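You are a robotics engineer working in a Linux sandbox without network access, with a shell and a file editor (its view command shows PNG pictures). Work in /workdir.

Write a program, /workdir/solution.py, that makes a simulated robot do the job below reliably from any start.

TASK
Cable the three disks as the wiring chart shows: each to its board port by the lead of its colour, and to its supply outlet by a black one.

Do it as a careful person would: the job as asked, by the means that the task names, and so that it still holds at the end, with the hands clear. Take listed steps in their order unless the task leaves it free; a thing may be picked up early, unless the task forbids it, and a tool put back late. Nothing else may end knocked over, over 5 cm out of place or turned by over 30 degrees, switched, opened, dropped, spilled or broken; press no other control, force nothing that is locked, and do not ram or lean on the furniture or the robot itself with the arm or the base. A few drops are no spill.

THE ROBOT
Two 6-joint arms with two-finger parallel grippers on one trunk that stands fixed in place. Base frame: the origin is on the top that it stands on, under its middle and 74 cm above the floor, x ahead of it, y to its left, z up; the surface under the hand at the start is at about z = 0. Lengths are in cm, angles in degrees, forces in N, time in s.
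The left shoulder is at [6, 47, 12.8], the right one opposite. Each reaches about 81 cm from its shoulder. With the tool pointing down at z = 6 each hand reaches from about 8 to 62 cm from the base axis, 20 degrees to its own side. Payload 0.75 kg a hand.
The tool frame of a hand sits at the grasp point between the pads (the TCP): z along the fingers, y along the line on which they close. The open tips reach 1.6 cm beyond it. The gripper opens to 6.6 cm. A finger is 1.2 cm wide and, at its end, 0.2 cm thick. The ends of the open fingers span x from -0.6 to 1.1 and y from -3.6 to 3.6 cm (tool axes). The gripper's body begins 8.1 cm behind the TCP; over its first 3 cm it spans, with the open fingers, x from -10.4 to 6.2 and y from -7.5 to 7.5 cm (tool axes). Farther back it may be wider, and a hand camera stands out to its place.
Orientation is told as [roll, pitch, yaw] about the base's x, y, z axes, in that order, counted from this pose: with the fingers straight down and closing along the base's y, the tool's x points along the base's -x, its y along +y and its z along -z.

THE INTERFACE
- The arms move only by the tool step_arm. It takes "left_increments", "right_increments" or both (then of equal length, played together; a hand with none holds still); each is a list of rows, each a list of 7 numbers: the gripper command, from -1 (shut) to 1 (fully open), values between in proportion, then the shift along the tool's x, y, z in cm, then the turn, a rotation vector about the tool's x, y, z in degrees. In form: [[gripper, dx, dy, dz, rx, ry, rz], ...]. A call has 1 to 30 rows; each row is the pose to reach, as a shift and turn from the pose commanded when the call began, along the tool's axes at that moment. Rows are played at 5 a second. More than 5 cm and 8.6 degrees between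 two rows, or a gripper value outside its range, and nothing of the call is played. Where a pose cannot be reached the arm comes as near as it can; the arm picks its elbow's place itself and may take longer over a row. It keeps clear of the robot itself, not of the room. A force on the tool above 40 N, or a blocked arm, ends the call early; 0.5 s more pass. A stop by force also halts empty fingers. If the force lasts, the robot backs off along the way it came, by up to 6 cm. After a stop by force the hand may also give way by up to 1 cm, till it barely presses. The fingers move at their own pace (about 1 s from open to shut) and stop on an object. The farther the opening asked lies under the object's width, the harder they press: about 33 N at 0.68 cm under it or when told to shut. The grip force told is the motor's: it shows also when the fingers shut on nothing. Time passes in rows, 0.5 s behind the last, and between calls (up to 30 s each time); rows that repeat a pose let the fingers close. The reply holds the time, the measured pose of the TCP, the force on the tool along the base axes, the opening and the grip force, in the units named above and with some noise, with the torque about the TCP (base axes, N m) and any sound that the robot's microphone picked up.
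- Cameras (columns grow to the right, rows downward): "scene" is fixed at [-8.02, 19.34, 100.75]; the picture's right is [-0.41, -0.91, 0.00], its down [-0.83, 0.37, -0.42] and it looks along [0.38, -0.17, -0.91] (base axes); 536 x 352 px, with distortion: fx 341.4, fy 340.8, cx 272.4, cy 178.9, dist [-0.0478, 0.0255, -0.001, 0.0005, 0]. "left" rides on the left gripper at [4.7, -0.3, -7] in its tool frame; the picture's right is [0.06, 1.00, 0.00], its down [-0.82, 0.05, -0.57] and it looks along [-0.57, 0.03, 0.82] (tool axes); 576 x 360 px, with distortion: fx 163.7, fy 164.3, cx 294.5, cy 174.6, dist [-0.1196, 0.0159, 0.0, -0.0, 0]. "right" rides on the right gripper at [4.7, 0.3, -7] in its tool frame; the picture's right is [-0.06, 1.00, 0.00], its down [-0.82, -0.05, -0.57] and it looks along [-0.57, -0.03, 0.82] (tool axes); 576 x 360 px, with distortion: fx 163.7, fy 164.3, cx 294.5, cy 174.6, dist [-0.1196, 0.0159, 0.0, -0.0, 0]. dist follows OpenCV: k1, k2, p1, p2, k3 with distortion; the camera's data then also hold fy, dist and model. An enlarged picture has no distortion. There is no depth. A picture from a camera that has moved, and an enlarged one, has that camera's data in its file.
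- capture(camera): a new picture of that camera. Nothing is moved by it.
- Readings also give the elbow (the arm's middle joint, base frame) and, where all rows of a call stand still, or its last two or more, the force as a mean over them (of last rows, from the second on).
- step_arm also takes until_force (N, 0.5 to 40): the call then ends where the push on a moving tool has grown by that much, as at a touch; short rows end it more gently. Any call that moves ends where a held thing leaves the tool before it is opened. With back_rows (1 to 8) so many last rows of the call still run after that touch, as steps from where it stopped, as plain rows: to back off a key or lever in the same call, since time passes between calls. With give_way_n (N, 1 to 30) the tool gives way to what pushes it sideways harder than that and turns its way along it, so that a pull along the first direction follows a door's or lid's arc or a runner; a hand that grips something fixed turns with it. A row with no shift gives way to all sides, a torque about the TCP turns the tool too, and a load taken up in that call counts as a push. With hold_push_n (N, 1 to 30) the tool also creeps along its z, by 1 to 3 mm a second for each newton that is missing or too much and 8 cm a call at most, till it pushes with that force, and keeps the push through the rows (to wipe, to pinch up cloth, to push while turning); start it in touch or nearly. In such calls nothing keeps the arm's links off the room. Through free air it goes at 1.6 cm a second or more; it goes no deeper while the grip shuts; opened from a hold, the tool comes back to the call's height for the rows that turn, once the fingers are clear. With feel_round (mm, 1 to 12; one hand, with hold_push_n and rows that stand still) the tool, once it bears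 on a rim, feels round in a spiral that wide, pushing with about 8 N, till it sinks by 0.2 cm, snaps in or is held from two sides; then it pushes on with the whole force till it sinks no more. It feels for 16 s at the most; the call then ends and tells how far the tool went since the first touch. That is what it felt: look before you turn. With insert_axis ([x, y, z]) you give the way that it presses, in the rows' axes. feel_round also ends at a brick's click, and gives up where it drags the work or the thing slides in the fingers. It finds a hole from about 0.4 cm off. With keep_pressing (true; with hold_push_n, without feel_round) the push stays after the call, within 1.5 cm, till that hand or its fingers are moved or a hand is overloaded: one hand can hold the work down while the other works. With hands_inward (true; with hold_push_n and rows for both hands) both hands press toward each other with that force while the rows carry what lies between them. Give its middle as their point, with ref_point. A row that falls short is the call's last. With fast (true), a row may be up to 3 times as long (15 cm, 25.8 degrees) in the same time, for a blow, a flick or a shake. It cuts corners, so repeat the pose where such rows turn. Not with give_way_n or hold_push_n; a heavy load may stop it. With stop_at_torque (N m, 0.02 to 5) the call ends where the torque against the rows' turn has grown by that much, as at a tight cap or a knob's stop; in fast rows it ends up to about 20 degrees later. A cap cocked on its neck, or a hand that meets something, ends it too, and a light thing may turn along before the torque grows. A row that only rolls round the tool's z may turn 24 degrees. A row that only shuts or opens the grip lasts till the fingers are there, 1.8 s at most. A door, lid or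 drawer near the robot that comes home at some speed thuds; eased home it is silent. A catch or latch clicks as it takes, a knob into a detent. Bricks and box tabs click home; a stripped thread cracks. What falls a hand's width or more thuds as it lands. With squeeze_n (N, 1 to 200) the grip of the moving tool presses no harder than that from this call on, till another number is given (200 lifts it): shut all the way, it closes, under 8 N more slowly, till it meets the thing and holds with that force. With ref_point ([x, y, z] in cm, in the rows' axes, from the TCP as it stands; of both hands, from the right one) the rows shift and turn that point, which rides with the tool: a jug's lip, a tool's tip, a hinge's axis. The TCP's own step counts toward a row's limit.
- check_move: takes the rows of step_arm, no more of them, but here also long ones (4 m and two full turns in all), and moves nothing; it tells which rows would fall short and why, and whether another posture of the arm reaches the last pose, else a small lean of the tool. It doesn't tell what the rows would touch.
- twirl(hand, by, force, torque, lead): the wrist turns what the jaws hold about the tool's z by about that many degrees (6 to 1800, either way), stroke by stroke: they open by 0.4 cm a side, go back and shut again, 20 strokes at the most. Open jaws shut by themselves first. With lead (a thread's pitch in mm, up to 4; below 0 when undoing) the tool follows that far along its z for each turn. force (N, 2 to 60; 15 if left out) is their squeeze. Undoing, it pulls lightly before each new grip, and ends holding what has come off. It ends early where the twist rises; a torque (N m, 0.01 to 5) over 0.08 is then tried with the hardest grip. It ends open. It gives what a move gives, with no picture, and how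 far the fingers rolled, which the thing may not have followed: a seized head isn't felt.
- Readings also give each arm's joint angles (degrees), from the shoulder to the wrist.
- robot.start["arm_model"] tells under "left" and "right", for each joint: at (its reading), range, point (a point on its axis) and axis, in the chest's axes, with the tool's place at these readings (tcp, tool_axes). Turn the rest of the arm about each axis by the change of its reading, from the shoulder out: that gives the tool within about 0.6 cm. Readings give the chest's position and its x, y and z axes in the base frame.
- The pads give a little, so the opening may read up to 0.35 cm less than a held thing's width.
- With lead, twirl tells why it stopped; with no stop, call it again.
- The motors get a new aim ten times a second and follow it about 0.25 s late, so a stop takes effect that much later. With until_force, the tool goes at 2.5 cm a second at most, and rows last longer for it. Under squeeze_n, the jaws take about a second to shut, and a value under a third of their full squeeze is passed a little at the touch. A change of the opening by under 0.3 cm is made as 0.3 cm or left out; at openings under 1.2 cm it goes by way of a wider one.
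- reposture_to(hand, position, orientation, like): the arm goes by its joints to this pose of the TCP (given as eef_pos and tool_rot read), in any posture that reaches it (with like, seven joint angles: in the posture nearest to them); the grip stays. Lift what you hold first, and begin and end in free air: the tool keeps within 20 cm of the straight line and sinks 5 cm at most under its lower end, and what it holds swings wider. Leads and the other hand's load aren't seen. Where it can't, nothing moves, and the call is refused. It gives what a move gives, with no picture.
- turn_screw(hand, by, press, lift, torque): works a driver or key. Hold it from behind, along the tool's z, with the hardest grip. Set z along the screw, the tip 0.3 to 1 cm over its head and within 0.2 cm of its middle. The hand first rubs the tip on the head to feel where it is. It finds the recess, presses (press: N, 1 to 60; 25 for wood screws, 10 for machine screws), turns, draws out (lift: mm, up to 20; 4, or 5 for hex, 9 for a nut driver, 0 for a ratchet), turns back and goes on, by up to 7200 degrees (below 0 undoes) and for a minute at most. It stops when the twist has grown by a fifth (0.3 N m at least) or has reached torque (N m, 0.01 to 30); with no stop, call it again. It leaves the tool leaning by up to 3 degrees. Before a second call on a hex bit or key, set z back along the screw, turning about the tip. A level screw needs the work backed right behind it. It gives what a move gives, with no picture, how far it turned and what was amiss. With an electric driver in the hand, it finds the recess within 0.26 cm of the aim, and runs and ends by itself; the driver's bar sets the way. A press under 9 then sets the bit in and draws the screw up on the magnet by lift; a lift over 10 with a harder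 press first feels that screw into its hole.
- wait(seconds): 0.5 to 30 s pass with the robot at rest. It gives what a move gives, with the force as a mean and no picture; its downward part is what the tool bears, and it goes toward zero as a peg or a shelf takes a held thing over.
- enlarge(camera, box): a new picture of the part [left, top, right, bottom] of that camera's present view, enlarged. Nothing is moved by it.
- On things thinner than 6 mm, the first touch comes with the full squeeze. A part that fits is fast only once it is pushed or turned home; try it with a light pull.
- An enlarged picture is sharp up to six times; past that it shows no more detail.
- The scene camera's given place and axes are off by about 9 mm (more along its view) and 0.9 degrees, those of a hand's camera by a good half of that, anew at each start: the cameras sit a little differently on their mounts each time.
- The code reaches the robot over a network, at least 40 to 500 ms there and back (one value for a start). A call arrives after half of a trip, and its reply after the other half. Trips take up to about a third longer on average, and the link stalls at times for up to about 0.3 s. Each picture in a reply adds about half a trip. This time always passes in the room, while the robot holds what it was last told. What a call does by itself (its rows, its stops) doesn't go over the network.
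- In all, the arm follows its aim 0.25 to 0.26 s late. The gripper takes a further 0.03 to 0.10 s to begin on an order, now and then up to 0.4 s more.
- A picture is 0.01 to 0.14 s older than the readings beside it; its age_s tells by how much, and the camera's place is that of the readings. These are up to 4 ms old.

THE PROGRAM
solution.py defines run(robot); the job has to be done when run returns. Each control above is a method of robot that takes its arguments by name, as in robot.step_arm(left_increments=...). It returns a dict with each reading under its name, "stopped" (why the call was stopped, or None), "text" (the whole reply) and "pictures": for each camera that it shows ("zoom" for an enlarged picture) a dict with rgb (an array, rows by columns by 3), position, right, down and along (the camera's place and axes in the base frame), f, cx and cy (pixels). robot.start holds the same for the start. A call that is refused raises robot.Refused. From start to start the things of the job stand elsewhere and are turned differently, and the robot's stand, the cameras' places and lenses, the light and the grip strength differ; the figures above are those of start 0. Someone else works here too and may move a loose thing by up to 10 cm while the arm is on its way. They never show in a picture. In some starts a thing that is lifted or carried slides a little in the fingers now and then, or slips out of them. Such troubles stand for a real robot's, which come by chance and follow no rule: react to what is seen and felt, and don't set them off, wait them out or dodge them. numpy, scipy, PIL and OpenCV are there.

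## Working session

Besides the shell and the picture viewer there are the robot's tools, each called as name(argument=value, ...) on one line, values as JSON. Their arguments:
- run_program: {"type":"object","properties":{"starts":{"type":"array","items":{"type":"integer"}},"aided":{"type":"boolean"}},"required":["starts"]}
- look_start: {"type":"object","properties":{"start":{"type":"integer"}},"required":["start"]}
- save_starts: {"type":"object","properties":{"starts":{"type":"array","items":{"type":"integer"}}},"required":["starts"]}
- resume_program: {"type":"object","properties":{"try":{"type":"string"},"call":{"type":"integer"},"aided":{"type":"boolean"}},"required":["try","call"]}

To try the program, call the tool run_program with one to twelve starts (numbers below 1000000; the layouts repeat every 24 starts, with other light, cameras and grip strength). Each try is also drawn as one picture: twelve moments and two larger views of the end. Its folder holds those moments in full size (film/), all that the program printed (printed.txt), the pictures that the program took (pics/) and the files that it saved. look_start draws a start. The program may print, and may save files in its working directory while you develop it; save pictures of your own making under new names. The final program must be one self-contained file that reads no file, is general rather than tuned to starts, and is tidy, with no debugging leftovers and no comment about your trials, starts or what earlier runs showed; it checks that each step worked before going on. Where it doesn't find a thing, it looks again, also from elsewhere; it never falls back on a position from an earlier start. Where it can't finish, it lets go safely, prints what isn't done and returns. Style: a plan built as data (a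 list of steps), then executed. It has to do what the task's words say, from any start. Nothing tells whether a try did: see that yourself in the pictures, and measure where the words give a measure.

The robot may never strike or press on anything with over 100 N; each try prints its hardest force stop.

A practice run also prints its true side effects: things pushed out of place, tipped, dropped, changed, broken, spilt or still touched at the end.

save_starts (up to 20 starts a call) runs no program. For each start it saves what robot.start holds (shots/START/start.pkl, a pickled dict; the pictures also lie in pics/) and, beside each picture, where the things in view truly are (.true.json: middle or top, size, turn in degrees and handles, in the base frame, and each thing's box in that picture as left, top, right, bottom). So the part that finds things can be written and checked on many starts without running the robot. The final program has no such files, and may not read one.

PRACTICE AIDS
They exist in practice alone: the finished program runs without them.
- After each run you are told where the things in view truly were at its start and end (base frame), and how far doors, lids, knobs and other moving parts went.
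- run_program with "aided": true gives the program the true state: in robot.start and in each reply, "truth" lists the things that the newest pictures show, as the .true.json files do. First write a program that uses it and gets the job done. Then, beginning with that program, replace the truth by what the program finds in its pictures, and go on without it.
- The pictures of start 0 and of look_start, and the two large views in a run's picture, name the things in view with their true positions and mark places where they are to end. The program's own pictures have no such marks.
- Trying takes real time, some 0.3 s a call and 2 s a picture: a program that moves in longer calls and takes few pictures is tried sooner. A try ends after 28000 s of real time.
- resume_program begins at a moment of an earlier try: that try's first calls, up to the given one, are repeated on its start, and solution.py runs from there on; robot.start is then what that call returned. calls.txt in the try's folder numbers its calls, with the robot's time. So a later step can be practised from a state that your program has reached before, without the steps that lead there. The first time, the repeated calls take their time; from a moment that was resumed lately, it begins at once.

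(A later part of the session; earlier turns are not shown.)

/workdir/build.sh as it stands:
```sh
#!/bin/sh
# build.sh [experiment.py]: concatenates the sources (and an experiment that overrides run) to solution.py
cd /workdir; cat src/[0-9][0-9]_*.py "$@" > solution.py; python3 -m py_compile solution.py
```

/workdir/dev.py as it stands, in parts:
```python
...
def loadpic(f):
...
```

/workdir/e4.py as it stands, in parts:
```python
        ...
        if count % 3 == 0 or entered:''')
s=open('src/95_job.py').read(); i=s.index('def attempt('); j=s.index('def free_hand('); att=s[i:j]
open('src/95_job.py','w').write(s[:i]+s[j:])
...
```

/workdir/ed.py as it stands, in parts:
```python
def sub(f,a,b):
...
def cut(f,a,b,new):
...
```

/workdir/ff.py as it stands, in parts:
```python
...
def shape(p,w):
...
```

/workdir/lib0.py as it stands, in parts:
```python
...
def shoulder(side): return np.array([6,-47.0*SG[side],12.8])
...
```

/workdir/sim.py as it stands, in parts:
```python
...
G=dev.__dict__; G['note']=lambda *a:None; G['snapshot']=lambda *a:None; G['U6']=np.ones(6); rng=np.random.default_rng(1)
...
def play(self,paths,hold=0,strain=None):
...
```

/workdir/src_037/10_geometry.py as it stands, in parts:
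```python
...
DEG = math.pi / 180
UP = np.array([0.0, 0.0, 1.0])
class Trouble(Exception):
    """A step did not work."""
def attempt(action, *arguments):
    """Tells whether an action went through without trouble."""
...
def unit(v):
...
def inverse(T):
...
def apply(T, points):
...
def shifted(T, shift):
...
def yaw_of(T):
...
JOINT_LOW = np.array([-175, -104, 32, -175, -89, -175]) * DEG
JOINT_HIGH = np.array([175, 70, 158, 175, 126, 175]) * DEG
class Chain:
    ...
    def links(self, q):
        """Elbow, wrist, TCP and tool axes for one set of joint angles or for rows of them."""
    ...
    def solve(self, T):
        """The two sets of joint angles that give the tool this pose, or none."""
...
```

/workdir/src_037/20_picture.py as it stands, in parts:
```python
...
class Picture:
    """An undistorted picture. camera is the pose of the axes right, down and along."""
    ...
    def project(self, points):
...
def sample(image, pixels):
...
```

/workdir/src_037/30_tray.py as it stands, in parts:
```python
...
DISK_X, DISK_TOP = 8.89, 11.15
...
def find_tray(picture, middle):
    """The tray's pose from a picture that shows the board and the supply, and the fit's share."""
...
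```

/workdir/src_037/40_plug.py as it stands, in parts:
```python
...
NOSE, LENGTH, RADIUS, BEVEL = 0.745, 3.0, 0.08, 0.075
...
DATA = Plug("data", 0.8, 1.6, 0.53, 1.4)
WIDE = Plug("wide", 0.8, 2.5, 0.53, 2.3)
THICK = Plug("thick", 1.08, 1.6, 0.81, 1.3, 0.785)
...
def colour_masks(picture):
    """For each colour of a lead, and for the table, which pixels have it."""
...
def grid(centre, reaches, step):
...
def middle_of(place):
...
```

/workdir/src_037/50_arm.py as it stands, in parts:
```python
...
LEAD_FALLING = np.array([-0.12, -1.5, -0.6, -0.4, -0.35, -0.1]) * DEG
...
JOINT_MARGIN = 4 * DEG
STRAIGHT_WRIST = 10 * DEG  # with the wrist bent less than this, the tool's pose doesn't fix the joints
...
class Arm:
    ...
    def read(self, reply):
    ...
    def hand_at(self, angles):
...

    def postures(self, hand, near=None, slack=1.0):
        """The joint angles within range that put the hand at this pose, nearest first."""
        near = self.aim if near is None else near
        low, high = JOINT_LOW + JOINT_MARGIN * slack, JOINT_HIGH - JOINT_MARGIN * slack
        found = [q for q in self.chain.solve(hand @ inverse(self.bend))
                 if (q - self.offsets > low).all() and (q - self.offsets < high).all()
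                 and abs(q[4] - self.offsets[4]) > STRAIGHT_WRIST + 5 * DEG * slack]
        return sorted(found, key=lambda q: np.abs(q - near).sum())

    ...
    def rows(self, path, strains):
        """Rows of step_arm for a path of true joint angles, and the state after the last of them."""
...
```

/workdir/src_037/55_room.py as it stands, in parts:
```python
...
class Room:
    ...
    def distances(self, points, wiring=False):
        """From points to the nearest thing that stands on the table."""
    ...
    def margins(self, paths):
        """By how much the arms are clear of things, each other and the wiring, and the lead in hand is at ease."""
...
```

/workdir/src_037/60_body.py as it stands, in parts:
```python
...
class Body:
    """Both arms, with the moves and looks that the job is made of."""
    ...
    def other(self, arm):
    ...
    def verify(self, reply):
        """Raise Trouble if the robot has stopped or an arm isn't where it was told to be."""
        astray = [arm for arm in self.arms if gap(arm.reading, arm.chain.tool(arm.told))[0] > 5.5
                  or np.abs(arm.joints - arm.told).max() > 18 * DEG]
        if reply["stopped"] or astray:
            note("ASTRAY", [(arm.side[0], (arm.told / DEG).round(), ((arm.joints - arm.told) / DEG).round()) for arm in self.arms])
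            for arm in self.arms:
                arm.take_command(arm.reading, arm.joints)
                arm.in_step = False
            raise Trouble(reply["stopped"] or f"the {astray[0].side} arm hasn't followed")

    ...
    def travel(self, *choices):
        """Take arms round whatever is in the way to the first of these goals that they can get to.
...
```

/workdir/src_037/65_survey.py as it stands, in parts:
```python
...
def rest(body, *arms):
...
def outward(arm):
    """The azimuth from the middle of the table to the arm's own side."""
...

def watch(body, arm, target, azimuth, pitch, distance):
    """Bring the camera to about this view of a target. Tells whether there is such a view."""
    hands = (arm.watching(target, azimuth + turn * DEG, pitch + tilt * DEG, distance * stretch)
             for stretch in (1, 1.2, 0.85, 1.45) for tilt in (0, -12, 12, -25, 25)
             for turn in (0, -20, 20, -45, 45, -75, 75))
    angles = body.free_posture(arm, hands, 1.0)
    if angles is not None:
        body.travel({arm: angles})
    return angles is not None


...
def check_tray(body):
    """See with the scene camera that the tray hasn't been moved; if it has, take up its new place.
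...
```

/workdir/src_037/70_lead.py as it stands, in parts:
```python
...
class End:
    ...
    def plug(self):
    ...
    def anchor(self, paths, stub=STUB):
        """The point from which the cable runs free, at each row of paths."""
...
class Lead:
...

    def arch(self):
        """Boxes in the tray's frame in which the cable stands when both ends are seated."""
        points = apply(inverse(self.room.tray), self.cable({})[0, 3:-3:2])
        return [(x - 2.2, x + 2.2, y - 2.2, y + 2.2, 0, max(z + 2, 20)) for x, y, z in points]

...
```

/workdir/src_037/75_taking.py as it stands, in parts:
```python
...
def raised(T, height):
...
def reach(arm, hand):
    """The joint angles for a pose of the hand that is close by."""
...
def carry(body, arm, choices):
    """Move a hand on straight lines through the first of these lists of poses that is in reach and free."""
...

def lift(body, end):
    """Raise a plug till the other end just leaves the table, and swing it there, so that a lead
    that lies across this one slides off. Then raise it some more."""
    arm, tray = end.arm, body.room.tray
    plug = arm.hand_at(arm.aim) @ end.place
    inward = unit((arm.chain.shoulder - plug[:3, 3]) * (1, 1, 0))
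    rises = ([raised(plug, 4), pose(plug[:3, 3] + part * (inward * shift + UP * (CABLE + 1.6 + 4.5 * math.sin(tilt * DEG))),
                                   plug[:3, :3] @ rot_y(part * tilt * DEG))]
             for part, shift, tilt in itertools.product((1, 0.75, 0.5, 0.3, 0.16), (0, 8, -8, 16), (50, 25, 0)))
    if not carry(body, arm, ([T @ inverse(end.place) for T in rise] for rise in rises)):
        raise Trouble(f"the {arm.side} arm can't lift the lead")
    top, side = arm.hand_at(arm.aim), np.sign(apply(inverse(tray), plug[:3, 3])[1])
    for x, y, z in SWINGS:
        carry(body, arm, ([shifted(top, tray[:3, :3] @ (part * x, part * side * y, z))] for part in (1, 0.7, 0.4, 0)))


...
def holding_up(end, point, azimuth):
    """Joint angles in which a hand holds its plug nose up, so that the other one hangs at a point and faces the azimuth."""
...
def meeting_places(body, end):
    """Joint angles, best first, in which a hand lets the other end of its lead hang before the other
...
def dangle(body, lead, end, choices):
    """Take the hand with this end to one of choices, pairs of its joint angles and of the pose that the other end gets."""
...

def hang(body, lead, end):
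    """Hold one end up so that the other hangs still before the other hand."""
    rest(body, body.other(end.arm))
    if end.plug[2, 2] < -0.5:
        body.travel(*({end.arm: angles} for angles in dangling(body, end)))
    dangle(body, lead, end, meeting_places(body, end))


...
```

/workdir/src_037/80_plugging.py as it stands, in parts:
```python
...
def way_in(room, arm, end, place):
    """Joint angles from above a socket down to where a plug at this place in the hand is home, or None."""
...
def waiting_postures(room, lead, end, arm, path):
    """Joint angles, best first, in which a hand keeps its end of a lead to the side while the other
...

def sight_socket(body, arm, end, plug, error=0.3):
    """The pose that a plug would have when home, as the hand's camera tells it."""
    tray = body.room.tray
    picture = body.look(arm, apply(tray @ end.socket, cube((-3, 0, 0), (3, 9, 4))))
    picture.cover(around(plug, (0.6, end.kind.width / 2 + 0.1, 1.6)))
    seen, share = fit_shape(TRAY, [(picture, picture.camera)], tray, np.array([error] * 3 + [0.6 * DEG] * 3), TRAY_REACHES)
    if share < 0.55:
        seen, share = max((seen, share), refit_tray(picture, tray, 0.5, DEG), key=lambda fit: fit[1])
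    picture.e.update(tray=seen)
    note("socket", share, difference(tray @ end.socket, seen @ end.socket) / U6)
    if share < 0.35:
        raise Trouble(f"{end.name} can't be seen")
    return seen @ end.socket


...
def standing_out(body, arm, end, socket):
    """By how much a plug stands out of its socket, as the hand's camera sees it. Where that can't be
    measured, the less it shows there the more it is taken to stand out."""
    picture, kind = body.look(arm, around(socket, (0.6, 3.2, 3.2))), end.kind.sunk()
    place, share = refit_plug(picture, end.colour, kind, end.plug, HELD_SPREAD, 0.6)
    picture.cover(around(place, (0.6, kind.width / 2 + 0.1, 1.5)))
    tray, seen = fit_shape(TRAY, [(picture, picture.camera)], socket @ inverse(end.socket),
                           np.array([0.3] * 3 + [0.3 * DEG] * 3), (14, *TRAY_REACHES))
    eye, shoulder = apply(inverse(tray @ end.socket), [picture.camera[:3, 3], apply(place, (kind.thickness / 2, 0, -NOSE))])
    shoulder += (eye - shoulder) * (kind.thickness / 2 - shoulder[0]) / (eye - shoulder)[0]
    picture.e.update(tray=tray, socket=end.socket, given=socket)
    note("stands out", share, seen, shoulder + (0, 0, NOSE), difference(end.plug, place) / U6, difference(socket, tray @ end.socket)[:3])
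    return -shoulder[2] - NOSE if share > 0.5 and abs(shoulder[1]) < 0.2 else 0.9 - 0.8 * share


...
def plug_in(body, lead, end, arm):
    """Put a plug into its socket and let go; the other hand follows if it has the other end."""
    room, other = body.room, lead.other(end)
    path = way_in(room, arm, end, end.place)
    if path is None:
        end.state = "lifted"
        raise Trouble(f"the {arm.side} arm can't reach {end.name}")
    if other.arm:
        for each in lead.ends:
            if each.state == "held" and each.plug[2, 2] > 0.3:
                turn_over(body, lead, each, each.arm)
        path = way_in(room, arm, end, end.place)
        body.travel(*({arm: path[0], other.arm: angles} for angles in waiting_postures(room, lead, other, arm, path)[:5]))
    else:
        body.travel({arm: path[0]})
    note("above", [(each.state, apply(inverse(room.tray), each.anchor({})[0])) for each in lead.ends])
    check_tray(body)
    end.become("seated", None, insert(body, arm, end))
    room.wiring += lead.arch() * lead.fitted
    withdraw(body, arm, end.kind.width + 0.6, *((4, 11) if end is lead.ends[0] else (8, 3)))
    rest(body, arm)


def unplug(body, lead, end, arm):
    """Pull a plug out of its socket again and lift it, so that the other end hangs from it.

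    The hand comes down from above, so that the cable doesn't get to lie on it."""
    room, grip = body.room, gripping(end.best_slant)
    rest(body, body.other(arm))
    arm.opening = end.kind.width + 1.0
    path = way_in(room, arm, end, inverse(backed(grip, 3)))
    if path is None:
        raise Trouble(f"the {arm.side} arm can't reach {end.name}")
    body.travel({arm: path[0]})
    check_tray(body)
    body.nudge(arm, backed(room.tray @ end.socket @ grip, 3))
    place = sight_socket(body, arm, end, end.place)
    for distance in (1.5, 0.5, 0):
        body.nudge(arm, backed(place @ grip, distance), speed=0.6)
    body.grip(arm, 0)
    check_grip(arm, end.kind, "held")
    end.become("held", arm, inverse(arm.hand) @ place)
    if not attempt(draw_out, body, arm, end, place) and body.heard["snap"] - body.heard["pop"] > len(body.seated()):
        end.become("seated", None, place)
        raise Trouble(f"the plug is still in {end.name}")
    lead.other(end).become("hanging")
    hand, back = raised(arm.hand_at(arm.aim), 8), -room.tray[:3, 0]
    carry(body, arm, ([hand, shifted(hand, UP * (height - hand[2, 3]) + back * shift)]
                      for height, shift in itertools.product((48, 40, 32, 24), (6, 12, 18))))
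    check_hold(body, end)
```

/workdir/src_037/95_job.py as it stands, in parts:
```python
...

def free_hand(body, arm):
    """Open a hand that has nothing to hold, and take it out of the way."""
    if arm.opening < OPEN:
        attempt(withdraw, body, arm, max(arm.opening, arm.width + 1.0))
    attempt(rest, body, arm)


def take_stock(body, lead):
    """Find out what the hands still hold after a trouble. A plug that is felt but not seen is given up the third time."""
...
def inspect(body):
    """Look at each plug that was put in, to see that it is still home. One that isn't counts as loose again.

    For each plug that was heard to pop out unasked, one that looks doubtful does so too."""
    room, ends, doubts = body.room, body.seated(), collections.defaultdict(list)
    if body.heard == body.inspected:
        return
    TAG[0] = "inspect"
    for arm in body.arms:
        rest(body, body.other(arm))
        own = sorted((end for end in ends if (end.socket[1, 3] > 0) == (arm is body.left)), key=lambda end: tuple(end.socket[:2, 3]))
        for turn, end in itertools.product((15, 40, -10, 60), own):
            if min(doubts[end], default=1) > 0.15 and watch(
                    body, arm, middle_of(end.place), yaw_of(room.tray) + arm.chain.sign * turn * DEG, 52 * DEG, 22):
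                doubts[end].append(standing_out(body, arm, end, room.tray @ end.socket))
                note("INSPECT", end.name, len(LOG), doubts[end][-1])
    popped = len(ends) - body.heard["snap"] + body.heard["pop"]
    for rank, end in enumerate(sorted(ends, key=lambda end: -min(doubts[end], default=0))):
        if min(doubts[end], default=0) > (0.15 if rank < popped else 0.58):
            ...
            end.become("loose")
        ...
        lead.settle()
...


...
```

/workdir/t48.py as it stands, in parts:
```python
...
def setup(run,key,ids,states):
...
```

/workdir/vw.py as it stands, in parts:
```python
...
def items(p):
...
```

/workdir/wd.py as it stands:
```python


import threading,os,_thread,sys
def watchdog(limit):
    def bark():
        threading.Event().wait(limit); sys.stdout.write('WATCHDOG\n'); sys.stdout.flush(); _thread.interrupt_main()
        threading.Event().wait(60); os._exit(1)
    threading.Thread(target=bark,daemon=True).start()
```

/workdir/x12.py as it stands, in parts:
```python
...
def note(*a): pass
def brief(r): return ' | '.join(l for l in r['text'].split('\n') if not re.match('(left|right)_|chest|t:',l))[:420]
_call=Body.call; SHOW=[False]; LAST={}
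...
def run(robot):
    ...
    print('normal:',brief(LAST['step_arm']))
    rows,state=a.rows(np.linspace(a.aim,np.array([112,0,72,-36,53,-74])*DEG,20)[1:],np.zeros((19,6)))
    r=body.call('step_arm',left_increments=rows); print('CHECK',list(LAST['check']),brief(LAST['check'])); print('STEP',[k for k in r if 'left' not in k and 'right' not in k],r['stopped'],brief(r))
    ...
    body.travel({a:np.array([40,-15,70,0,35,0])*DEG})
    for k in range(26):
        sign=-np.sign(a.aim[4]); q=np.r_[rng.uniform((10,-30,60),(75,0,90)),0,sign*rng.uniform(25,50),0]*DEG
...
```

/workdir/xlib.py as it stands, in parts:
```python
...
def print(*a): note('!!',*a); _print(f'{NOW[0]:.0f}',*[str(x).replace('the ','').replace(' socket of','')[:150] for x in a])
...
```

run_program(starts=[5], aided=true)

```text
start 5: the program ran to its end; ended at 129 s after 47 calls; force stops 0; side effects: none; picture: runs/038_start5/film.png
truly, at the start (base frame, cm): red data lead middle [-5.4, 18.4, 0.2]; red data plug middle [-2.2, 9.4, 0.4], turned 124.0 degrees; red data plug middle [1.8, 12.1, 0.4], turned 124.0 degrees; black power lead middle [-1.9, -29.0, 0.3]; black power plug middle [0.9, -19.9, 0.4], turned -121.0 degrees; yellow data lead middle [23.4, 28.5, 0.2]; yellow data plug middle [20.5, 19.8, 0.4], turned 95.0 degrees; yellow data plug middle [25.3, 19.1, 0.4], turned 81.0 degrees; black power lead middle [20.5, -39.4, 0.3]; black power plug middle [19.8, -29.9, 0.4], turned -100.0 degrees; black power plug middle [24.5, -30.8, 0.6], turned -100.0 degrees; blue data lead middle [31.5, 27.1, 0.2]; blue data plug middle [29.8, 17.7, 0.4], turned 94.0 degrees; blue data plug middle [34.6, 18.1, 0.4], turned 94.0 degrees; black power lead middle [33.1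, -36.6, 0.3]; black power plug middle [32.1, -27.2, 0.4], turned -98.0 degrees
truly, at the end (base frame, cm): red data lead middle [-5.4, 18.4, 0.2]; red data plug middle [-2.2, 9.4, 0.4], turned 124.0 degrees; red data plug middle [1.8, 12.1, 0.4], turned 124.0 degrees; black power lead middle [-1.9, -29.0, 0.3]; black power plug middle [0.9, -19.9, 0.4], turned -121.0 degrees; yellow data lead middle [23.4, 28.5, 0.2]; yellow data plug middle [20.5, 19.8, 0.4], turned 95.0 degrees; yellow data plug middle [25.3, 19.1, 0.4], turned 81.0 degrees; black power lead middle [20.5, -39.4, 0.3]; black power plug middle [24.5, -30.8, 0.6], turned -100.0 degrees; blue data lead middle [31.5, 27.1, 0.2]; blue data plug middle [29.8, 17.7, 0.4], turned 94.0 degrees; blue data plug middle [34.6, 18.1, 0.4], turned 94.0 degrees; black power lead middle [33.1, -36.6, 0.3]; black power plug middle [32.1, -27.2, 0.4], turned -98.0 degrees; black power plug middle [36.8, -27.8, 0.6], turned -98.0 degrees
ery row is in reach
STEP ['stopped', 'text', 't', 'chest position', 'chest axes', 'truth', 'pictures'] None left joints allow a turn about the tool's z of: [20.0, -50.0]
cmd [-4.1 -2.8 44.3] at [-4.  -3.  43.5] [111.9   0.3  71.9 -36.3  52.8 -74.3]
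then [11.9 -3.6 42.4] left joints allow a turn about the tool's z of: [60.0, -280.0]
0 [ -30.   12.   -2. -157.  -79.  118.] at -70 lag 0 C: every row is in reach S: right joints allow a turn about the tool's z of: [
1 [ 28. -25.  -8.  -3.  74. -68.] at -159 lag 1 C: every row is in reach S: right joints allow a turn about the tool's z of: [
2 [ -3.  13.  23.   0. -62. -21.] at -160 lag 1 C: every row is in reach S: right joints allow a turn about the tool's z of: [
3 [ 16. -11. -10.   0.  72. -47.] at -160 lag 1 C: every row is in reach S: right joints allow a turn about the tool's z of: [
5 [  3.  22. -12.   0. -74. -79.] at -160 lag 1 C: every row is in reach S: right joints allow a turn about the tool's z of: [
6 [ -3. -13.   6.   0.  75. -62.] at -160 lag 0 C: every row is in reach S: right joints allow a turn about the tool's z of: [
7 [-31. -10.   8.  64. -72.   0.] at -124 lag 1 C: every row is in reach S: right joints allow a turn about the tool's z of: [
8 [ 53.  10.  -6. -49.  58.  83.] at -123 lag 0 C: every row is in reach S: right joints allow a turn about the tool's z of: [
9 [-43. -12.   7.  77. -76. -46.] at -118 lag 1 C: every row is in reach S: right joints allow a turn about the tool's z of: [
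10 [ 26.   3.  -5.  59.  81. -37.] at -33 lag 0 C: every row is in reach S: right joints allow a turn about the tool's z of: [
11 [-16.  15.  -2. -48. -57.  26.] at -36 lag 1 C: every row is in reach S: right joints allow a turn about the tool's z of: [
12 [-17.   1.  19.  -8.  58.  35.] at -61 lag 0 C: every row is in reach S: right joints allow a turn about the tool's z of: [
17 [ 47.  10. -25.   5. -59. -60.] at -63 lag 1 C: every row is in reach S: right joints allow a turn about the tool's z of: [
18 [-24.  -4.  11. -13.  75.   0.] at -65 lag 0 C: every row is in reach S: right joints allow a turn about the tool's z of: [
20 [ 18.   2.   3. -31. -88.  79.] at -91 lag 1 C: every row is in reach S: right joints allow a turn about the tool's z of: [
22 [  8.  -1.  -4. -47.  75.  43.] at -129 lag 1 C: every row is in reach S: right joints allow a turn about the tool's z of: [
24 [-14. -10.   8.  53. -84. -57.] at -129 lag 1 C: every row is in reach S: right joints allow a turn about the tool's z of: [
```

```bash
cd /workdir && python3 - <<'E'
s=open('x12.py').read()
s=s.replace("'(left|right)_|chest|t:'","'(left|right)_|chest|t:|.* joints allow'")
s=s.replace("np.array([112,0,72,-36,53,-74])*DEG,20)[1:],np.zeros((19,6)))","np.array([125,0,72,-36,53,-74])*DEG,28)[1:],np.zeros((27,6)))")
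s=s[:s.index('    for k in range(26)')]+'''    for k,(j4,mid) in enumerate(((-60,0),(-60,0),(-100,0),(-100,0.05),(-60,-0.2),(-100,1),(-60,-1))):
        q=np.array([40,-15,70,j4,0,-j4])*DEG; d=np.array([-6,8,-6,10,-20,10])*DEG
        body.travel({a:q-d}); path=np.linspace(q-d,q+d,13)[1:]; a.rows(path,np.zeros((12,6)))
        path[5,4]=mid*DEG-LEAD_FALLING[4]; SHOW[0]=True
        ok=attempt(body.play,{a:path},1); SHOW[0]=False
        print(j4,mid,'lag',((a.joints-a.told)/DEG).round(),'C:',brief(LAST['check'])[:100],'S:',brief(LAST['step_arm'])[:200])
'''
open('x12.py','w').write(s)
E
./build.sh wd.py x12.py
```

```text
(no output)
```

run_program(starts=[5], aided=true)

```text
start 5: the program ran to its end; ended at 83 s after 34 calls; force stops 0; side effects: none; picture: runs/039_start5/film.png
truly, at the start (base frame, cm): red data lead middle [-5.4, 18.4, 0.2]; red data plug middle [-2.2, 9.4, 0.4], turned 124.0 degrees; red data plug middle [1.8, 12.1, 0.4], turned 124.0 degrees; black power lead middle [-1.9, -29.0, 0.3]; black power plug middle [0.9, -19.9, 0.4], turned -121.0 degrees; yellow data lead middle [23.4, 28.5, 0.2]; yellow data plug middle [20.5, 19.8, 0.4], turned 95.0 degrees; yellow data plug middle [25.3, 19.1, 0.4], turned 81.0 degrees; black power lead middle [20.5, -39.4, 0.3]; black power plug middle [19.8, -29.9, 0.4], turned -100.0 degrees; black power plug middle [24.5, -30.8, 0.6], turned -100.0 degrees; blue data lead middle [31.5, 27.1, 0.2]; blue data plug middle [29.8, 17.7, 0.4], turned 94.0 degrees; blue data plug middle [34.6, 18.1, 0.4], turned 94.0 degrees; black power lead middle [33.1, -36.6, 0.3]; black power plug middle [32.1, -27.2, 0.4], turned -98.0 degrees
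truly, at the end (base frame, cm): red data lead middle [-5.4, 18.4, 0.2]; red data plug middle [-2.2, 9.4, 0.4], turned 124.0 degrees; red data plug middle [1.8, 12.1, 0.4], turned 124.0 degrees; black power lead middle [-1.9, -29.0, 0.3]; black power plug middle [0.9, -19.9, 0.4], turned -121.0 degrees; yellow data lead middle [23.4, 28.5, 0.2]; yellow data plug middle [20.5, 19.8, 0.4], turned 95.0 degrees; yellow data plug middle [25.3, 19.1, 0.4], turned 81.0 degrees; black power lead middle [20.5, -39.4, 0.3]; black power plug middle [24.5, -30.8, 0.6], turned -100.0 degrees; blue data lead middle [31.5, 27.1, 0.2]; blue data plug middle [29.8, 17.7, 0.4], turned 94.0 degrees; blue data plug middle [34.6, 18.1, 0.4], turned 94.0 degrees; black power lead middle [33.1, -36.6, 0.3]; black power plug middle [32.1, -27.2, 0.4], turned -98.0 degrees; black power plug middle [36.8, -27.8, 0.6], turned -98.0 degrees
normal: 
CHECK ['stopped', 'text', 'left hand would fall short', 'truth', 'pictures'] left hand would fall short: row 21, 22, 23, 24, 25, 26, 27 (row 21: the arm would meet the robot's body; short by 1.0 cm and 1.0 degrees; no clear posture reaches the last pose from here; it does with the tool turned by [-14.0, 3.0, -5.0] degrees about the base axes)
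STEP ['stopped', 'text', 't', 'chest position', 'chest axes', 'truth', 'pictures'] None left hand out of reach, approached as far as the arm can: row 21 (row 21: the arm would meet the robot's body; short by 1.0 cm and 1.0 degrees)
cmd [-15.    0.8  44.3] at [-6.5 -2.4 43.5] [114.9   0.2  71.9 -36.3  52.9 -74. ]
then [ 9.3 -3.1 42.4] 
-60 0 lag [ 0. -0.  0.  1.  0. -1.] C: every row is in reach S: 
-60 0 lag [ 0. -0.  0. -0. -0. -0.] C: every row is in reach S: 
-100 0 lag [ 0. -0.  0. -1.  0.  1.] C: every row is in reach S: 
-100 0.05 lag [-0. -0. -0. -1. -0.  1.] C: every row is in reach S: 
-60 -0.2 lag [ 0. -0.  0.  0.  0. -1.] C: every row is in reach S: 
-100 1 lag [ 0. -0.  0. -0. -0.  0.] C: every row is in reach S: 
-60 -1 lag [-0. -0.  0. -0. -0. -0.] C: every row is in reach S:
```

```bash
cd /workdir && head -c 1500 runs/039_start5/printed.txt
```

```text
normal: 
CHECK ['stopped', 'text', 'left hand would fall short', 'truth', 'pictures'] left hand would fall short: row 21, 22, 23, 24, 25, 26, 27 (row 21: the arm would meet the robot's body; short by 1.0 cm and 1.0 degrees; no clear posture reaches the last pose from here; it does with the tool turned by [-14.0, 3.0, -5.0] degrees about the base axes)
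STEP ['stopped', 'text', 't', 'chest position', 'chest axes', 'truth', 'pictures'] None left hand out of reach, approached as far as the arm can: row 21 (row 21: the arm would meet the robot's body; short by 1.0 cm and 1.0 degrees)
cmd [-15.    0.8  44.3] at [-6.5 -2.4 43.5] [114.9   0.2  71.9 -36.3  52.9 -74. ]
then [ 9.3 -3.1 42.4] 
-60 0 lag [ 0. -0.  0.  1.  0. -1.] C: every row is in reach S: 
-60 0 lag [ 0. -0.  0. -0. -0. -0.] C: every row is in reach S: 
-100 0 lag [ 0. -0.  0. -1.  0.  1.] C: every row is in reach S: 
-100 0.05 lag [-0. -0. -0. -1. -0.  1.] C: every row is in reach S: 
-60 -0.2 lag [ 0. -0.  0.  0.  0. -1.] C: every row is in reach S: 
-100 1 lag [ 0. -0.  0. -0. -0.  0.] C: every row is in reach S: 
-60 -1 lag [-0. -0.  0. -0. -0. -0.] C: every row is in reach S: 
```

```bash
cd /workdir && export OMP_NUM_THREADS=1 && cat > t50.py <<'E'
from dev import *
K={'data':DATA,'wide':WIDE,'thick':THICK}; rows=[]
for d in sorted(glob.glob('runs/03[467]_start*')):
    if '143' in d: continue
    L=pickle.load(open(d+'/log.pkl','rb'))
    for i,e in enumerate(L['log']):
        if e['tag']=='inspect' and 'socket' in e:
            e['data']['rgb']=cv2.imdecode(e['data']['png'],1); p=Picture(e['data'],e['camera']); kind=K[e['kind']]
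            face=apply(e['tray']@e['socket'],grid((kind.thickness/2,0,-1.9),(0,0.6,0.8),0.1))
            c=sample(colour_masks(p)[e['colour']],p.project(face)[None]).mean()
            rows.append((round(float(c),2),d[5:],i+1,e['colour'],e['kind'],round(e['share'],2)))
rows.sort(); print(len(rows)); [print(r) for r in rows[:22]]
E
python3 t50.py; grep -h INSPECT runs/03[467]_start*/notes.txt | awk '{print $NF}' | sort -n | head -8 | tr '\n' ' '; grep -h " tray " runs/037_start*/notes.txt | wc -l;  grep -h "PLUG_IN" runs/037_start*/notes.txt | wc -l; ls runs/037_start143/pics | grep -E "^85[0-9]"; ls runs/037_start143/pics | tail -3
```

```text
467
(0.0, '034_start13', 187, 'black', 'wide', 0.82)
(0.0, '034_start15', 159, 'blue', 'data', 0.53)
(0.0, '034_start20', 197, 'blue', 'data', 0.69)
(0.0, '036_start0', 134, 'black', 'thick', 0.94)
(0.0, '036_start14', 136, 'black', 'wide', 0.91)
(0.0, '036_start9', 126, 'black', 'thick', 0.93)
(0.0, '037_start124', 140, 'blue', 'data', 0.73)
(0.0, '037_start131', 147, 'blue', 'data', 0.67)
(0.0, '037_start135', 167, 'blue', 'data', 0.68)
(0.03, '034_start6', 192, 'blue', 'data', 0.75)
(0.06, '034_start4', 148, 'black', 'thick', 0.87)
(0.09, '036_start21', 168, 'blue', 'data', 0.5)
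(0.17, '036_start17', 132, 'black', 'thick', 0.88)
(0.21, '036_start9', 129, 'blue', 'data', 0.87)
(0.25, '034_start4', 151, 'blue', 'data', 0.87)
(0.32, '037_start142', 147, 'blue', 'data', 0.87)
(0.34, '034_start6', 184, 'yellow', 'data', 0.72)
(0.37, '036_start0', 136, 'black', 'wide', 0.93)
(0.38, '036_start10', 134, 'blue', 'data', 0.85)
(0.41, '036_start12', 153, 'blue', 'data', 0.87)
(0.41, '037_start142', 150, 'blue', 'data', 0.69)
(0.46, '036_start3', 154, 'blue', 'data', 0.75)
-1.09 -0.95 -0.35 -0.21 -0.2 -0.2 -0.2 -0.2 121
144
855_zoom.json
855_zoom.png
856_zoom.json
856_zoom.png
858_zoom.json
858_zoom.png
997_zoom.png
999_zoom.json
999_zoom.png
```

```bash
cd /workdir && export OMP_NUM_THREADS=1 && grep -B1 -E "INSPECT.* -(1.09|0.35)" runs/03[467]_start*/notes.txt | cut -c1-170; SC=0.55 COLS=5 python3 pv.py 036 0:134 14:136 9:126 17:132 21:168; cp v/a.png v/b.png; SC=0.55 COLS=5 python3 pv.py 037 124:140 131:147 142:147; python3 -c "
import cv2,numpy as np
a,b=cv2.imread('v/a.png'),cv2.imread('v/b.png'); c=cv2.imread('runs/037_start143/pics/855_zoom.png')
a=np.pad(a,((0,0),(0,max(0,b.shape[1]-a.shape[1])),(0,0))); cv2.imwrite('v/a.png',np.vstack([b,a[:,:b.shape[1]]]))"
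```

```text
runs/034_start20/notes.txt-1859/800/201 stands out 0.55 0.61 [0.4  0.18 1.09] [ 0.39  0.09  0.29 -0.52 -1.19  0.3 ] [ 0.25  0.12 -0.44]
runs/034_start20/notes.txt:1859/800/201 INSPECT the data socket of disk 3 201 -1.09
--
runs/037_start143/notes.txt-2389/934/237 stands out 0.55 0.13 [0.54 0.18 0.35] [ 0.02  0.21  0.38 -0.32  0.01 -0.49] [-0.14  0.09  0.07]
runs/037_start143/notes.txt:2389/934/237 INSPECT supply outlet 2 237 -0.35
```

View /workdir/v/a.png

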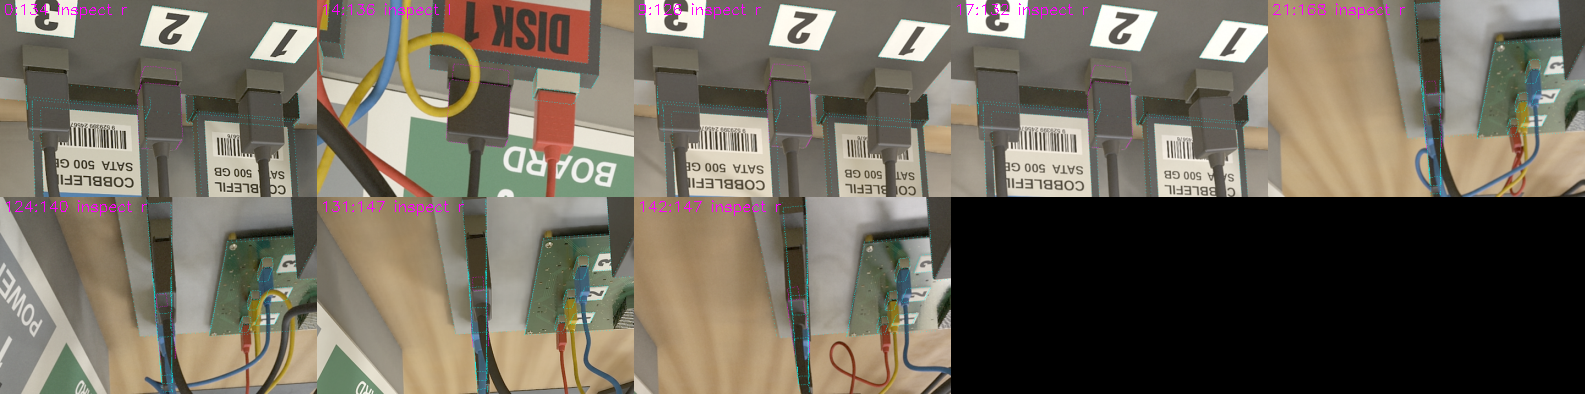

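```bash
cd /workdir && export OMP_NUM_THREADS=1 && python3 - <<'E'
from ed import *
# 1. rows that fall short
sub('src/60_body.py','''        """Raise Trouble if the robot has stopped or an arm isn't where it was told to be."""
''','''        """Raise Trouble if the robot has stopped or fallen short, or an arm isn't where it was told to be."""
        stopped = reply["stopped"] or " ".join(re.findall(".*out of reach.*", reply["text"]))
''')
sub('src/60_body.py','if reply["stopped"] or astray:','if stopped or astray:')
sub('src/60_body.py','raise Trouble(reply["stopped"] or f','raise Trouble(stopped or f')
# 2. inspection
sub('src/65_survey.py','def watch(body, arm, target, azimuth, pitch, distance):','def watch(body, arm, target, azimuth, pitch, distance, turns=(0, -20, 20, -45, 45, -75, 75)):')
sub('src/65_survey.py',''' for tilt in (0, -12, 12, -25, 25)
             for turn in (0, -20, 20, -45, 45, -75, 75))''',''' for tilt in (0, -12, 12, -25, 25) for turn in turns)''')
sub('src/95_job.py','''itertools.product((15, 40, -10, 60), own):
            if min(doubts[end], default=1) > 0.15 and watch(
                    body, arm, middle_of(end.place), yaw_of(room.tray) + arm.chain.sign * turn * DEG, 52 * DEG, 22):''','''itertools.product((15, 35, -10, 50), own):
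            azimuth = yaw_of(room.tray) + arm.chain.sign * turn * DEG
            if min(doubts[end], default=1) > 0.15 and watch(body, arm, middle_of(end.place), azimuth, 52 * DEG, 22, (0, -10, 10)):''')
sub('src/95_job.py','''    TAG[0] = "inspect"
''','''    TAG[0] = "inspect"
    rest(body, *body.arms)
    check_tray(body)
''')
sub('src/80_plugging.py','''    return -shoulder[2] - NOSE if share > 0.5 and abs(shoulder[1]) < 0.2 else 0.9 - 0.8 * share
''','''    face = picture.project(apply(tray @ end.socket, grid((kind.thickness / 2, 0, -1.9), (0, 0.6, 0.8), 0.1)))
    if end.colour != "black" and sample(colour_masks(picture)[end.colour], face[None]).mean() < 0.1:
        share = min(share, 0.45)
    out = -shoulder[2] - NOSE
    return out if share > 0.5 and abs(shoulder[1]) < 0.2 and out > -0.32 else 0.9 - 0.8 * share
''')
# 3. staged carrying
sub('src/70_lead.py','''    def arch(self):''','''    def chord(self, angles):
        """From where the cable runs free at the disk's end to where it does at the other."""
        return self.ends[1].anchor(angles)[0] - self.ends[0].anchor(angles)[0]

    def stage(self, goals, part):
        """Joint angles of both arms, this part of the way to goals, at which the cable has swung round
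        by that part and is still stretched out."""
        def split(angles):
            return dict(zip(goals, angles.reshape(2, 6)))

        chords, shares = np.array([self.chord({}), self.chord(goals)]), np.array([1 - part, part])
        lengths = np.linalg.norm(chords, axis=1)
        chord = unit(shares / lengths @ chords) * (shares @ lengths)
        plain = np.concatenate([shares @ [arm.aim, goal] for arm, goal in goals.items()])
        plain[4::6] = np.copysign(np.maximum(np.abs(plain[4::6]), 2 * STRAIGHT_WRIST), plain[4::6])
        weights = np.tile([6, 6, 6, 60, 60, 60], 2)
        return split(least_squares(lambda angles: np.r_[self.chord(split(angles)) - chord, weights * (angles - plain)], plain).x)

    def arch(self):''')
sub('src/80_plugging.py','''def sight_socket(''','''def carry_between(body, lead, choices):
    """Take both hands to one of choices by stages, so that the cable between them forms no loop that could catch on a hand."""
    for part in (1 / 4, 1 / 3, 1 / 2) * bool(choices):
        stage = lead.stage(choices[0], part)
        now, then, last = body.room.margins({arm: np.array([arm.aim, stage[arm], choices[0][arm]]) for arm in stage}).T
        in_range = all(arm.within(angles) for arm, angles in stage.items())
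        note("stage", in_range, then)
        if in_range and (then > np.minimum(np.minimum(now, last), 0) - 0.8).all() and body.travel(stage, *choices) is not stage:
            return
    body.travel(*choices)


def sight_socket(''')
sub('src/80_plugging.py','''body.travel(*({arm: path[0], other.arm: angles} for angles in waiting_postures(room, lead, other, arm, path)[:5]))''','''carry_between(body, lead, [{arm: path[0], other.arm: angles} for angles in waiting_postures(room, lead, other, arm, path)[:5]])''')
sub('src/50_arm.py','''    def postures(self, hand, near=None, slack=1.0):''','''    def within(self, angles, slack=1.0):
        """Whether true joint angles keep this part of their margin from their limits and from a straight wrist."""
        q, margin = angles - self.offsets, JOINT_MARGIN * slack
        return (q > JOINT_LOW + margin).all() and (q < JOINT_HIGH - margin).all() and abs(q[4]) > STRAIGHT_WRIST + 1.25 * margin

    def postures(self, hand, near=None, slack=1.0):''')
cut('src/50_arm.py','''        low, high = JOINT_LOW + JOINT_MARGIN * slack''','''        return sorted(found''','''        found = [q for q in self.chain.solve(hand @ inverse(self.bend)) if self.within(q, slack)]
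''')
# 4. drawing a hanging lead clear of the wiring
sub('src/80_plugging.py','''    hand, back = raised(arm.hand_at(arm.aim), 8), -room.tray[:3, 0]
    carry(body, arm, ([hand, shifted(hand, UP * (height - hand[2, 3]) + back * shift)]
                      for height, shift in itertools.product((48, 40, 32, 24), (6, 12, 18))))
''','''    draw_clear(body, arm)
''')
sub('src/75_taking.py','''def lift(body, end):''','''def draw_clear(body, arm):
    """Raise a hand as high as it goes, and toward the robot, so that its lead comes out from among the wiring."""
    hand, back = arm.hand_at(arm.aim), -body.room.tray[:3, 0]
    carry(body, arm, ([raised(hand, np.clip(22 - hand[2, 3], 0, 8)), shifted(hand, UP * (height - hand[2, 3]) + back * shift)]
                      for height, shift in itertools.product(range(56, 23, -4), (6, 12, 18)) if height > hand[2, 3]))


def lift(body, end):''')
sub('src/95_job.py','''            free_hand(body, arm)


def put_down''','''            free_hand(body, arm)
    for end in lead.ends:
        if end.arm and lead.other(end).state == "hanging" and body.room.distances(end.anchor({})[0] * (1, 1, 0) + 5 * UP, True) < 3:
            if end.plug[2, 3] > DISK_TOP:
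                attempt(draw_clear, body, end.arm)


def put_down''')
sub('src/75_taking.py','''def hang(body, lead, end):''','''def hold_high(body, end):
    """Hold a lead so high that it comes off any cable that it may have come to rest on."""
    arm, x = end.arm, apply(body.room.tray, (-17, 0, 0))[0]
    postures = (holding_up(end, np.array([x, -arm.chain.sign * y, z]), outward(arm) + turn * DEG)
                for z, y, turn in itertools.product((27, 23), (8, 16), (0, -40, 40)))
    body.travel(*[{arm: angles} for angles in postures if angles is not None][:3])


def hang(body, lead, end):''')
sub('src/75_taking.py','''    dangle(body, lead, end, meeting_places(body, end))
''','''    if lead.failures[take]:
        attempt(hold_high, body, end)
    dangle(body, lead, end, meeting_places(body, end))
''')
E
cat ed.py; grep -n -A6 "def postures" src/50_arm.py
cat > t51.py <<'E'
from dev import *
L=pickle.load(open('runs/037_start143/log.pkl','rb')); tray=L['tray']; print(tray[:3,3],yaw_of(tray)/DEG)
for f in sorted(glob.glob('runs/037_start143/pics/8[3-6]?_zoom.png')):
    c=json.load(open(f[:-4]+'.json'))
    if c['position'][2]>90:
        p=loadpic(f); s,sh=find_tray(p,tray[:2,3]); print(f,p.f,s[:3,3],yaw_of(s)/DEG,sh)
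E
python3 t51.py
```

```text
def sub(f,a,b):
    f='/workdir/src/'+f+'.py' if not f.endswith('.py') else f
    s=open(f).read(); assert s.count(a)>=1,(f,a); open(f,'w').write(s.replace(a,b))
def cut(f,a,b,new):
    f='/workdir/src/'+f+'.py' if not f.endswith('.py') else f
    s=open(f).read(); i=s.index(a); j=s.index(b,i+1) if b else len(s); open(f,'w').write(s[:i]+new+s[j:])
101:    def postures(self, hand, near=None, slack=1.0):
102-        """The joint angles within range that put the hand at this pose, nearest first."""
103-        near = self.aim if near is None else near
104-        found = [q for q in self.chain.solve(hand @ inverse(self.bend)) if self.within(q, slack)]
105-        return sorted(found, key=lambda q: np.abs(q - near).sum())
106-
107-    def track(self, hands, start=None, slack=1.0):
[32.71 -2.08  0.08] 0.19989313056468272
runs/037_start143/pics/835_zoom.png 847.8 [17.93 -2.48 -0.49] 29.936313603287118 0.3242074927953891
runs/037_start143/pics/856_zoom.png 847.8 [19.82 -6.15 -1.91] 23.481837212551348 0.48516320474777447
```

```bash
cd /workdir && export OMP_NUM_THREADS=1 && python3 - <<'E'
from ed import *
cut('src/95_job.py','''    for end in lead.ends:
        if end.arm and lead.other(end).state == "hanging" and body''','''

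def put_down''','''    attempt(check_tray, body)
    for end in lead.ends:
        if lead.other(end).state == "hanging" and end.plug[2, 3] > DISK_TOP and body.room.distances(
                end.anchor({})[0] * (1, 1, 0) + 5 * UP, True) < 3:
            attempt(draw_clear, body, end.arm)
''')
E
cat > t52.py <<'E'
import sys; sys.argv=['x']
from sim import *
from t48 import setup
G['note']=print
body,room,lead=setup('037_start143',(1,'data'),(116,111),('held','pinched'))
body.right.told=np.array([71.9,-0.8,57.32,16.4,65.67,-16.4])*DEG-body.right.offsets
arm=body.left; end,other=lead.ends
path=way_in(room,arm,end,end.place)
def play2(self,paths,hold=0,strain=None):
    p={a:r[::2] for a,r in paths.items()}; b=other.anchor(p); _,_,tcp,R=arm.chain.links(p[arm]); d=b-end.anchor(p)
    print(np.c_[p[arm][:,3:]/DEG,np.linalg.norm(d,axis=1),d,((b-tcp)[:,None]@R)[:,0]].round()); play(self,paths)
Body.play=play2; t=time.time()
carry_between(body,lead,[{arm:path[0],other.arm:w} for w in waiting_postures(room,lead,other,arm,path)[:5]]); print(time.time()-t)
E
python3 t52.py
```

```text
stage True [10.19 18.84  3.35  9.   -2.2  16.2   6.5  15.57]
[[ 36.  20. -51.  25.  -0.  -2.  25. -22.   2. -15.]
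 [ 40.  15. -53.  24.   0.  -2.  24. -23.   3. -13.]
 [ 45.   6. -56.  23.   1.  -2.  23. -24.   3. -10.]
 [ 50.  -4. -59.  22.   1.  -4.  22. -24.   3.  -6.]
 [ 55. -12. -62.  22.   0.  -6.  22. -25.   1.  -2.]
 [ 58. -18. -64.  23.   0.  -8.  21. -25.  -1.   0.]]
stage True [10.13 19.57  5.48  9.   -0.63 14.63  7.87 17.77]
[[ 62. -22. -66.  23.   0. -10.  20. -25.  -3.   2.]
 [ 72. -28. -72.  21.   0. -12.  17. -22.  -7.   3.]
 [ 81. -34. -77.  21.   0. -15.  15. -20. -11.   4.]]
stage True [ 9.99 15.02  7.05  9.    0.86 13.14  6.5  18.25]
[[ 87. -38. -81.  21.   0. -16.  13. -18. -14.   3.]
 [ 97. -44. -86.  20.   0. -18.   9. -13. -16.   2.]
 [106. -50. -92.  20.   1. -19.   5.  -9. -19.   1.]]
[[ 111.  -54.  -95.   20.    1.  -19.    4.   -7.  -19.    1.]
 [ 119.  -59.  -99.   19.    1.  -19.    1.   -4.  -19.    1.]
 [ 128.  -65. -105.   19.    1.  -18.   -3.   -1.  -18.    2.]
 [ 133.  -68. -108.   19.    1.  -18.   -5.    1.  -18.    3.]]
0.4536929130554199
```

```bash
cd /workdir && ls && wc -l src/*.py && cat build.sh && cat strip.py
```

```text
__pycache__
armfit.py
ba0.py
ba1.pkl
ba1.py
ba2.pkl
ba2.py
build.sh
cal_all.pkl
chk.py
dev.py
e1.py
e10.py
e11.py
e2.py
e3.py
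e4.py
e5.py
e6.py
e7.py
e8.py
e9.py
ed.py
ff.py
final_candidate_a.py
geo.py
holds.pkl
l4.sh
layouts.pkl
lg.sh
lib0.py
mont.py
nt.sh
pics
ps.py
ps2.py
pv.py
runs
s1.txt
s2.txt
shots
sim.py
sim2.py
sn.sh
solution.py
sp.py
src
src_024
src_025
src_029
src_030
src_034
src_036
src_037
start0
strip.py
t1.py
t10.py
t11.py
t12.py
t13.py
t14.py
t15.py
t16.py
t17.py
t18.py
t19.py
t2.py
t20.py
t21.py
t22.py
t23.py
t24.py
t25.py
t26.py
t27.py
t28.py
t29.py
t3.py
t30.py
t31.py
t32.py
t33.py
t34.py
t35.py
t4.py
t40.py
t41.py
t42.py
t43.py
t44.py
t45.py
t46.py
t47.py
t48.py
t49.py
t5.py
t50.py
t51.py
t52.py
t6.py
t7.py
t8.py
t9.py
traym.py
v
vw.py
wd.py
x1.py
x10.py
x11.py
x12.py
x2.py
x3.py
x4.py
x5.py
x6.py
x7.py
x8.py
x9.py
xc.py
xlib.py
   172 src/10_geometry.py
   188 src/20_picture.py
    99 src/30_tray.py
   245 src/40_plug.py
    64 src/45_chart.py
   191 src/50_arm.py
   150 src/55_room.py
   173 src/60_body.py
   141 src/65_survey.py
   163 src/70_lead.py
   428 src/75_taking.py
   233 src/80_plugging.py
   105 src/90_plan.py
   137 src/95_job.py
  2489 total
#!/bin/sh
# build.sh [experiment.py]: concatenates the sources (and an experiment that overrides run) to solution.py
cd /workdir; cat src/[0-9][0-9]_*.py "$@" > solution.py; python3 -m py_compile solution.py
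"""Builds the final solution.py: the sources without the development hooks."""
import glob,re,py_compile
out=[]
for f in sorted(glob.glob('/workdir/src/[0-9][0-9]_*.py')):
    lines=[l for l in open(f).read().strip('\n').split('\n')
           if not re.match(r'\s*(note\(|TAG\[0\]|snapshot\(|pictures?(\[-1\])?\.e\.update)',l)]
    out.append('\n'.join(lines))
text='\n\n\n'.join(out)+'\n'
assert not re.search(r'\bnote\(|U6|LOG|TAG|clock\(|snapshot|\.e\.',text)
open('/workdir/solution.py','w').write(text); py_compile.compile('/workdir/solution.py',doraise=True)
```

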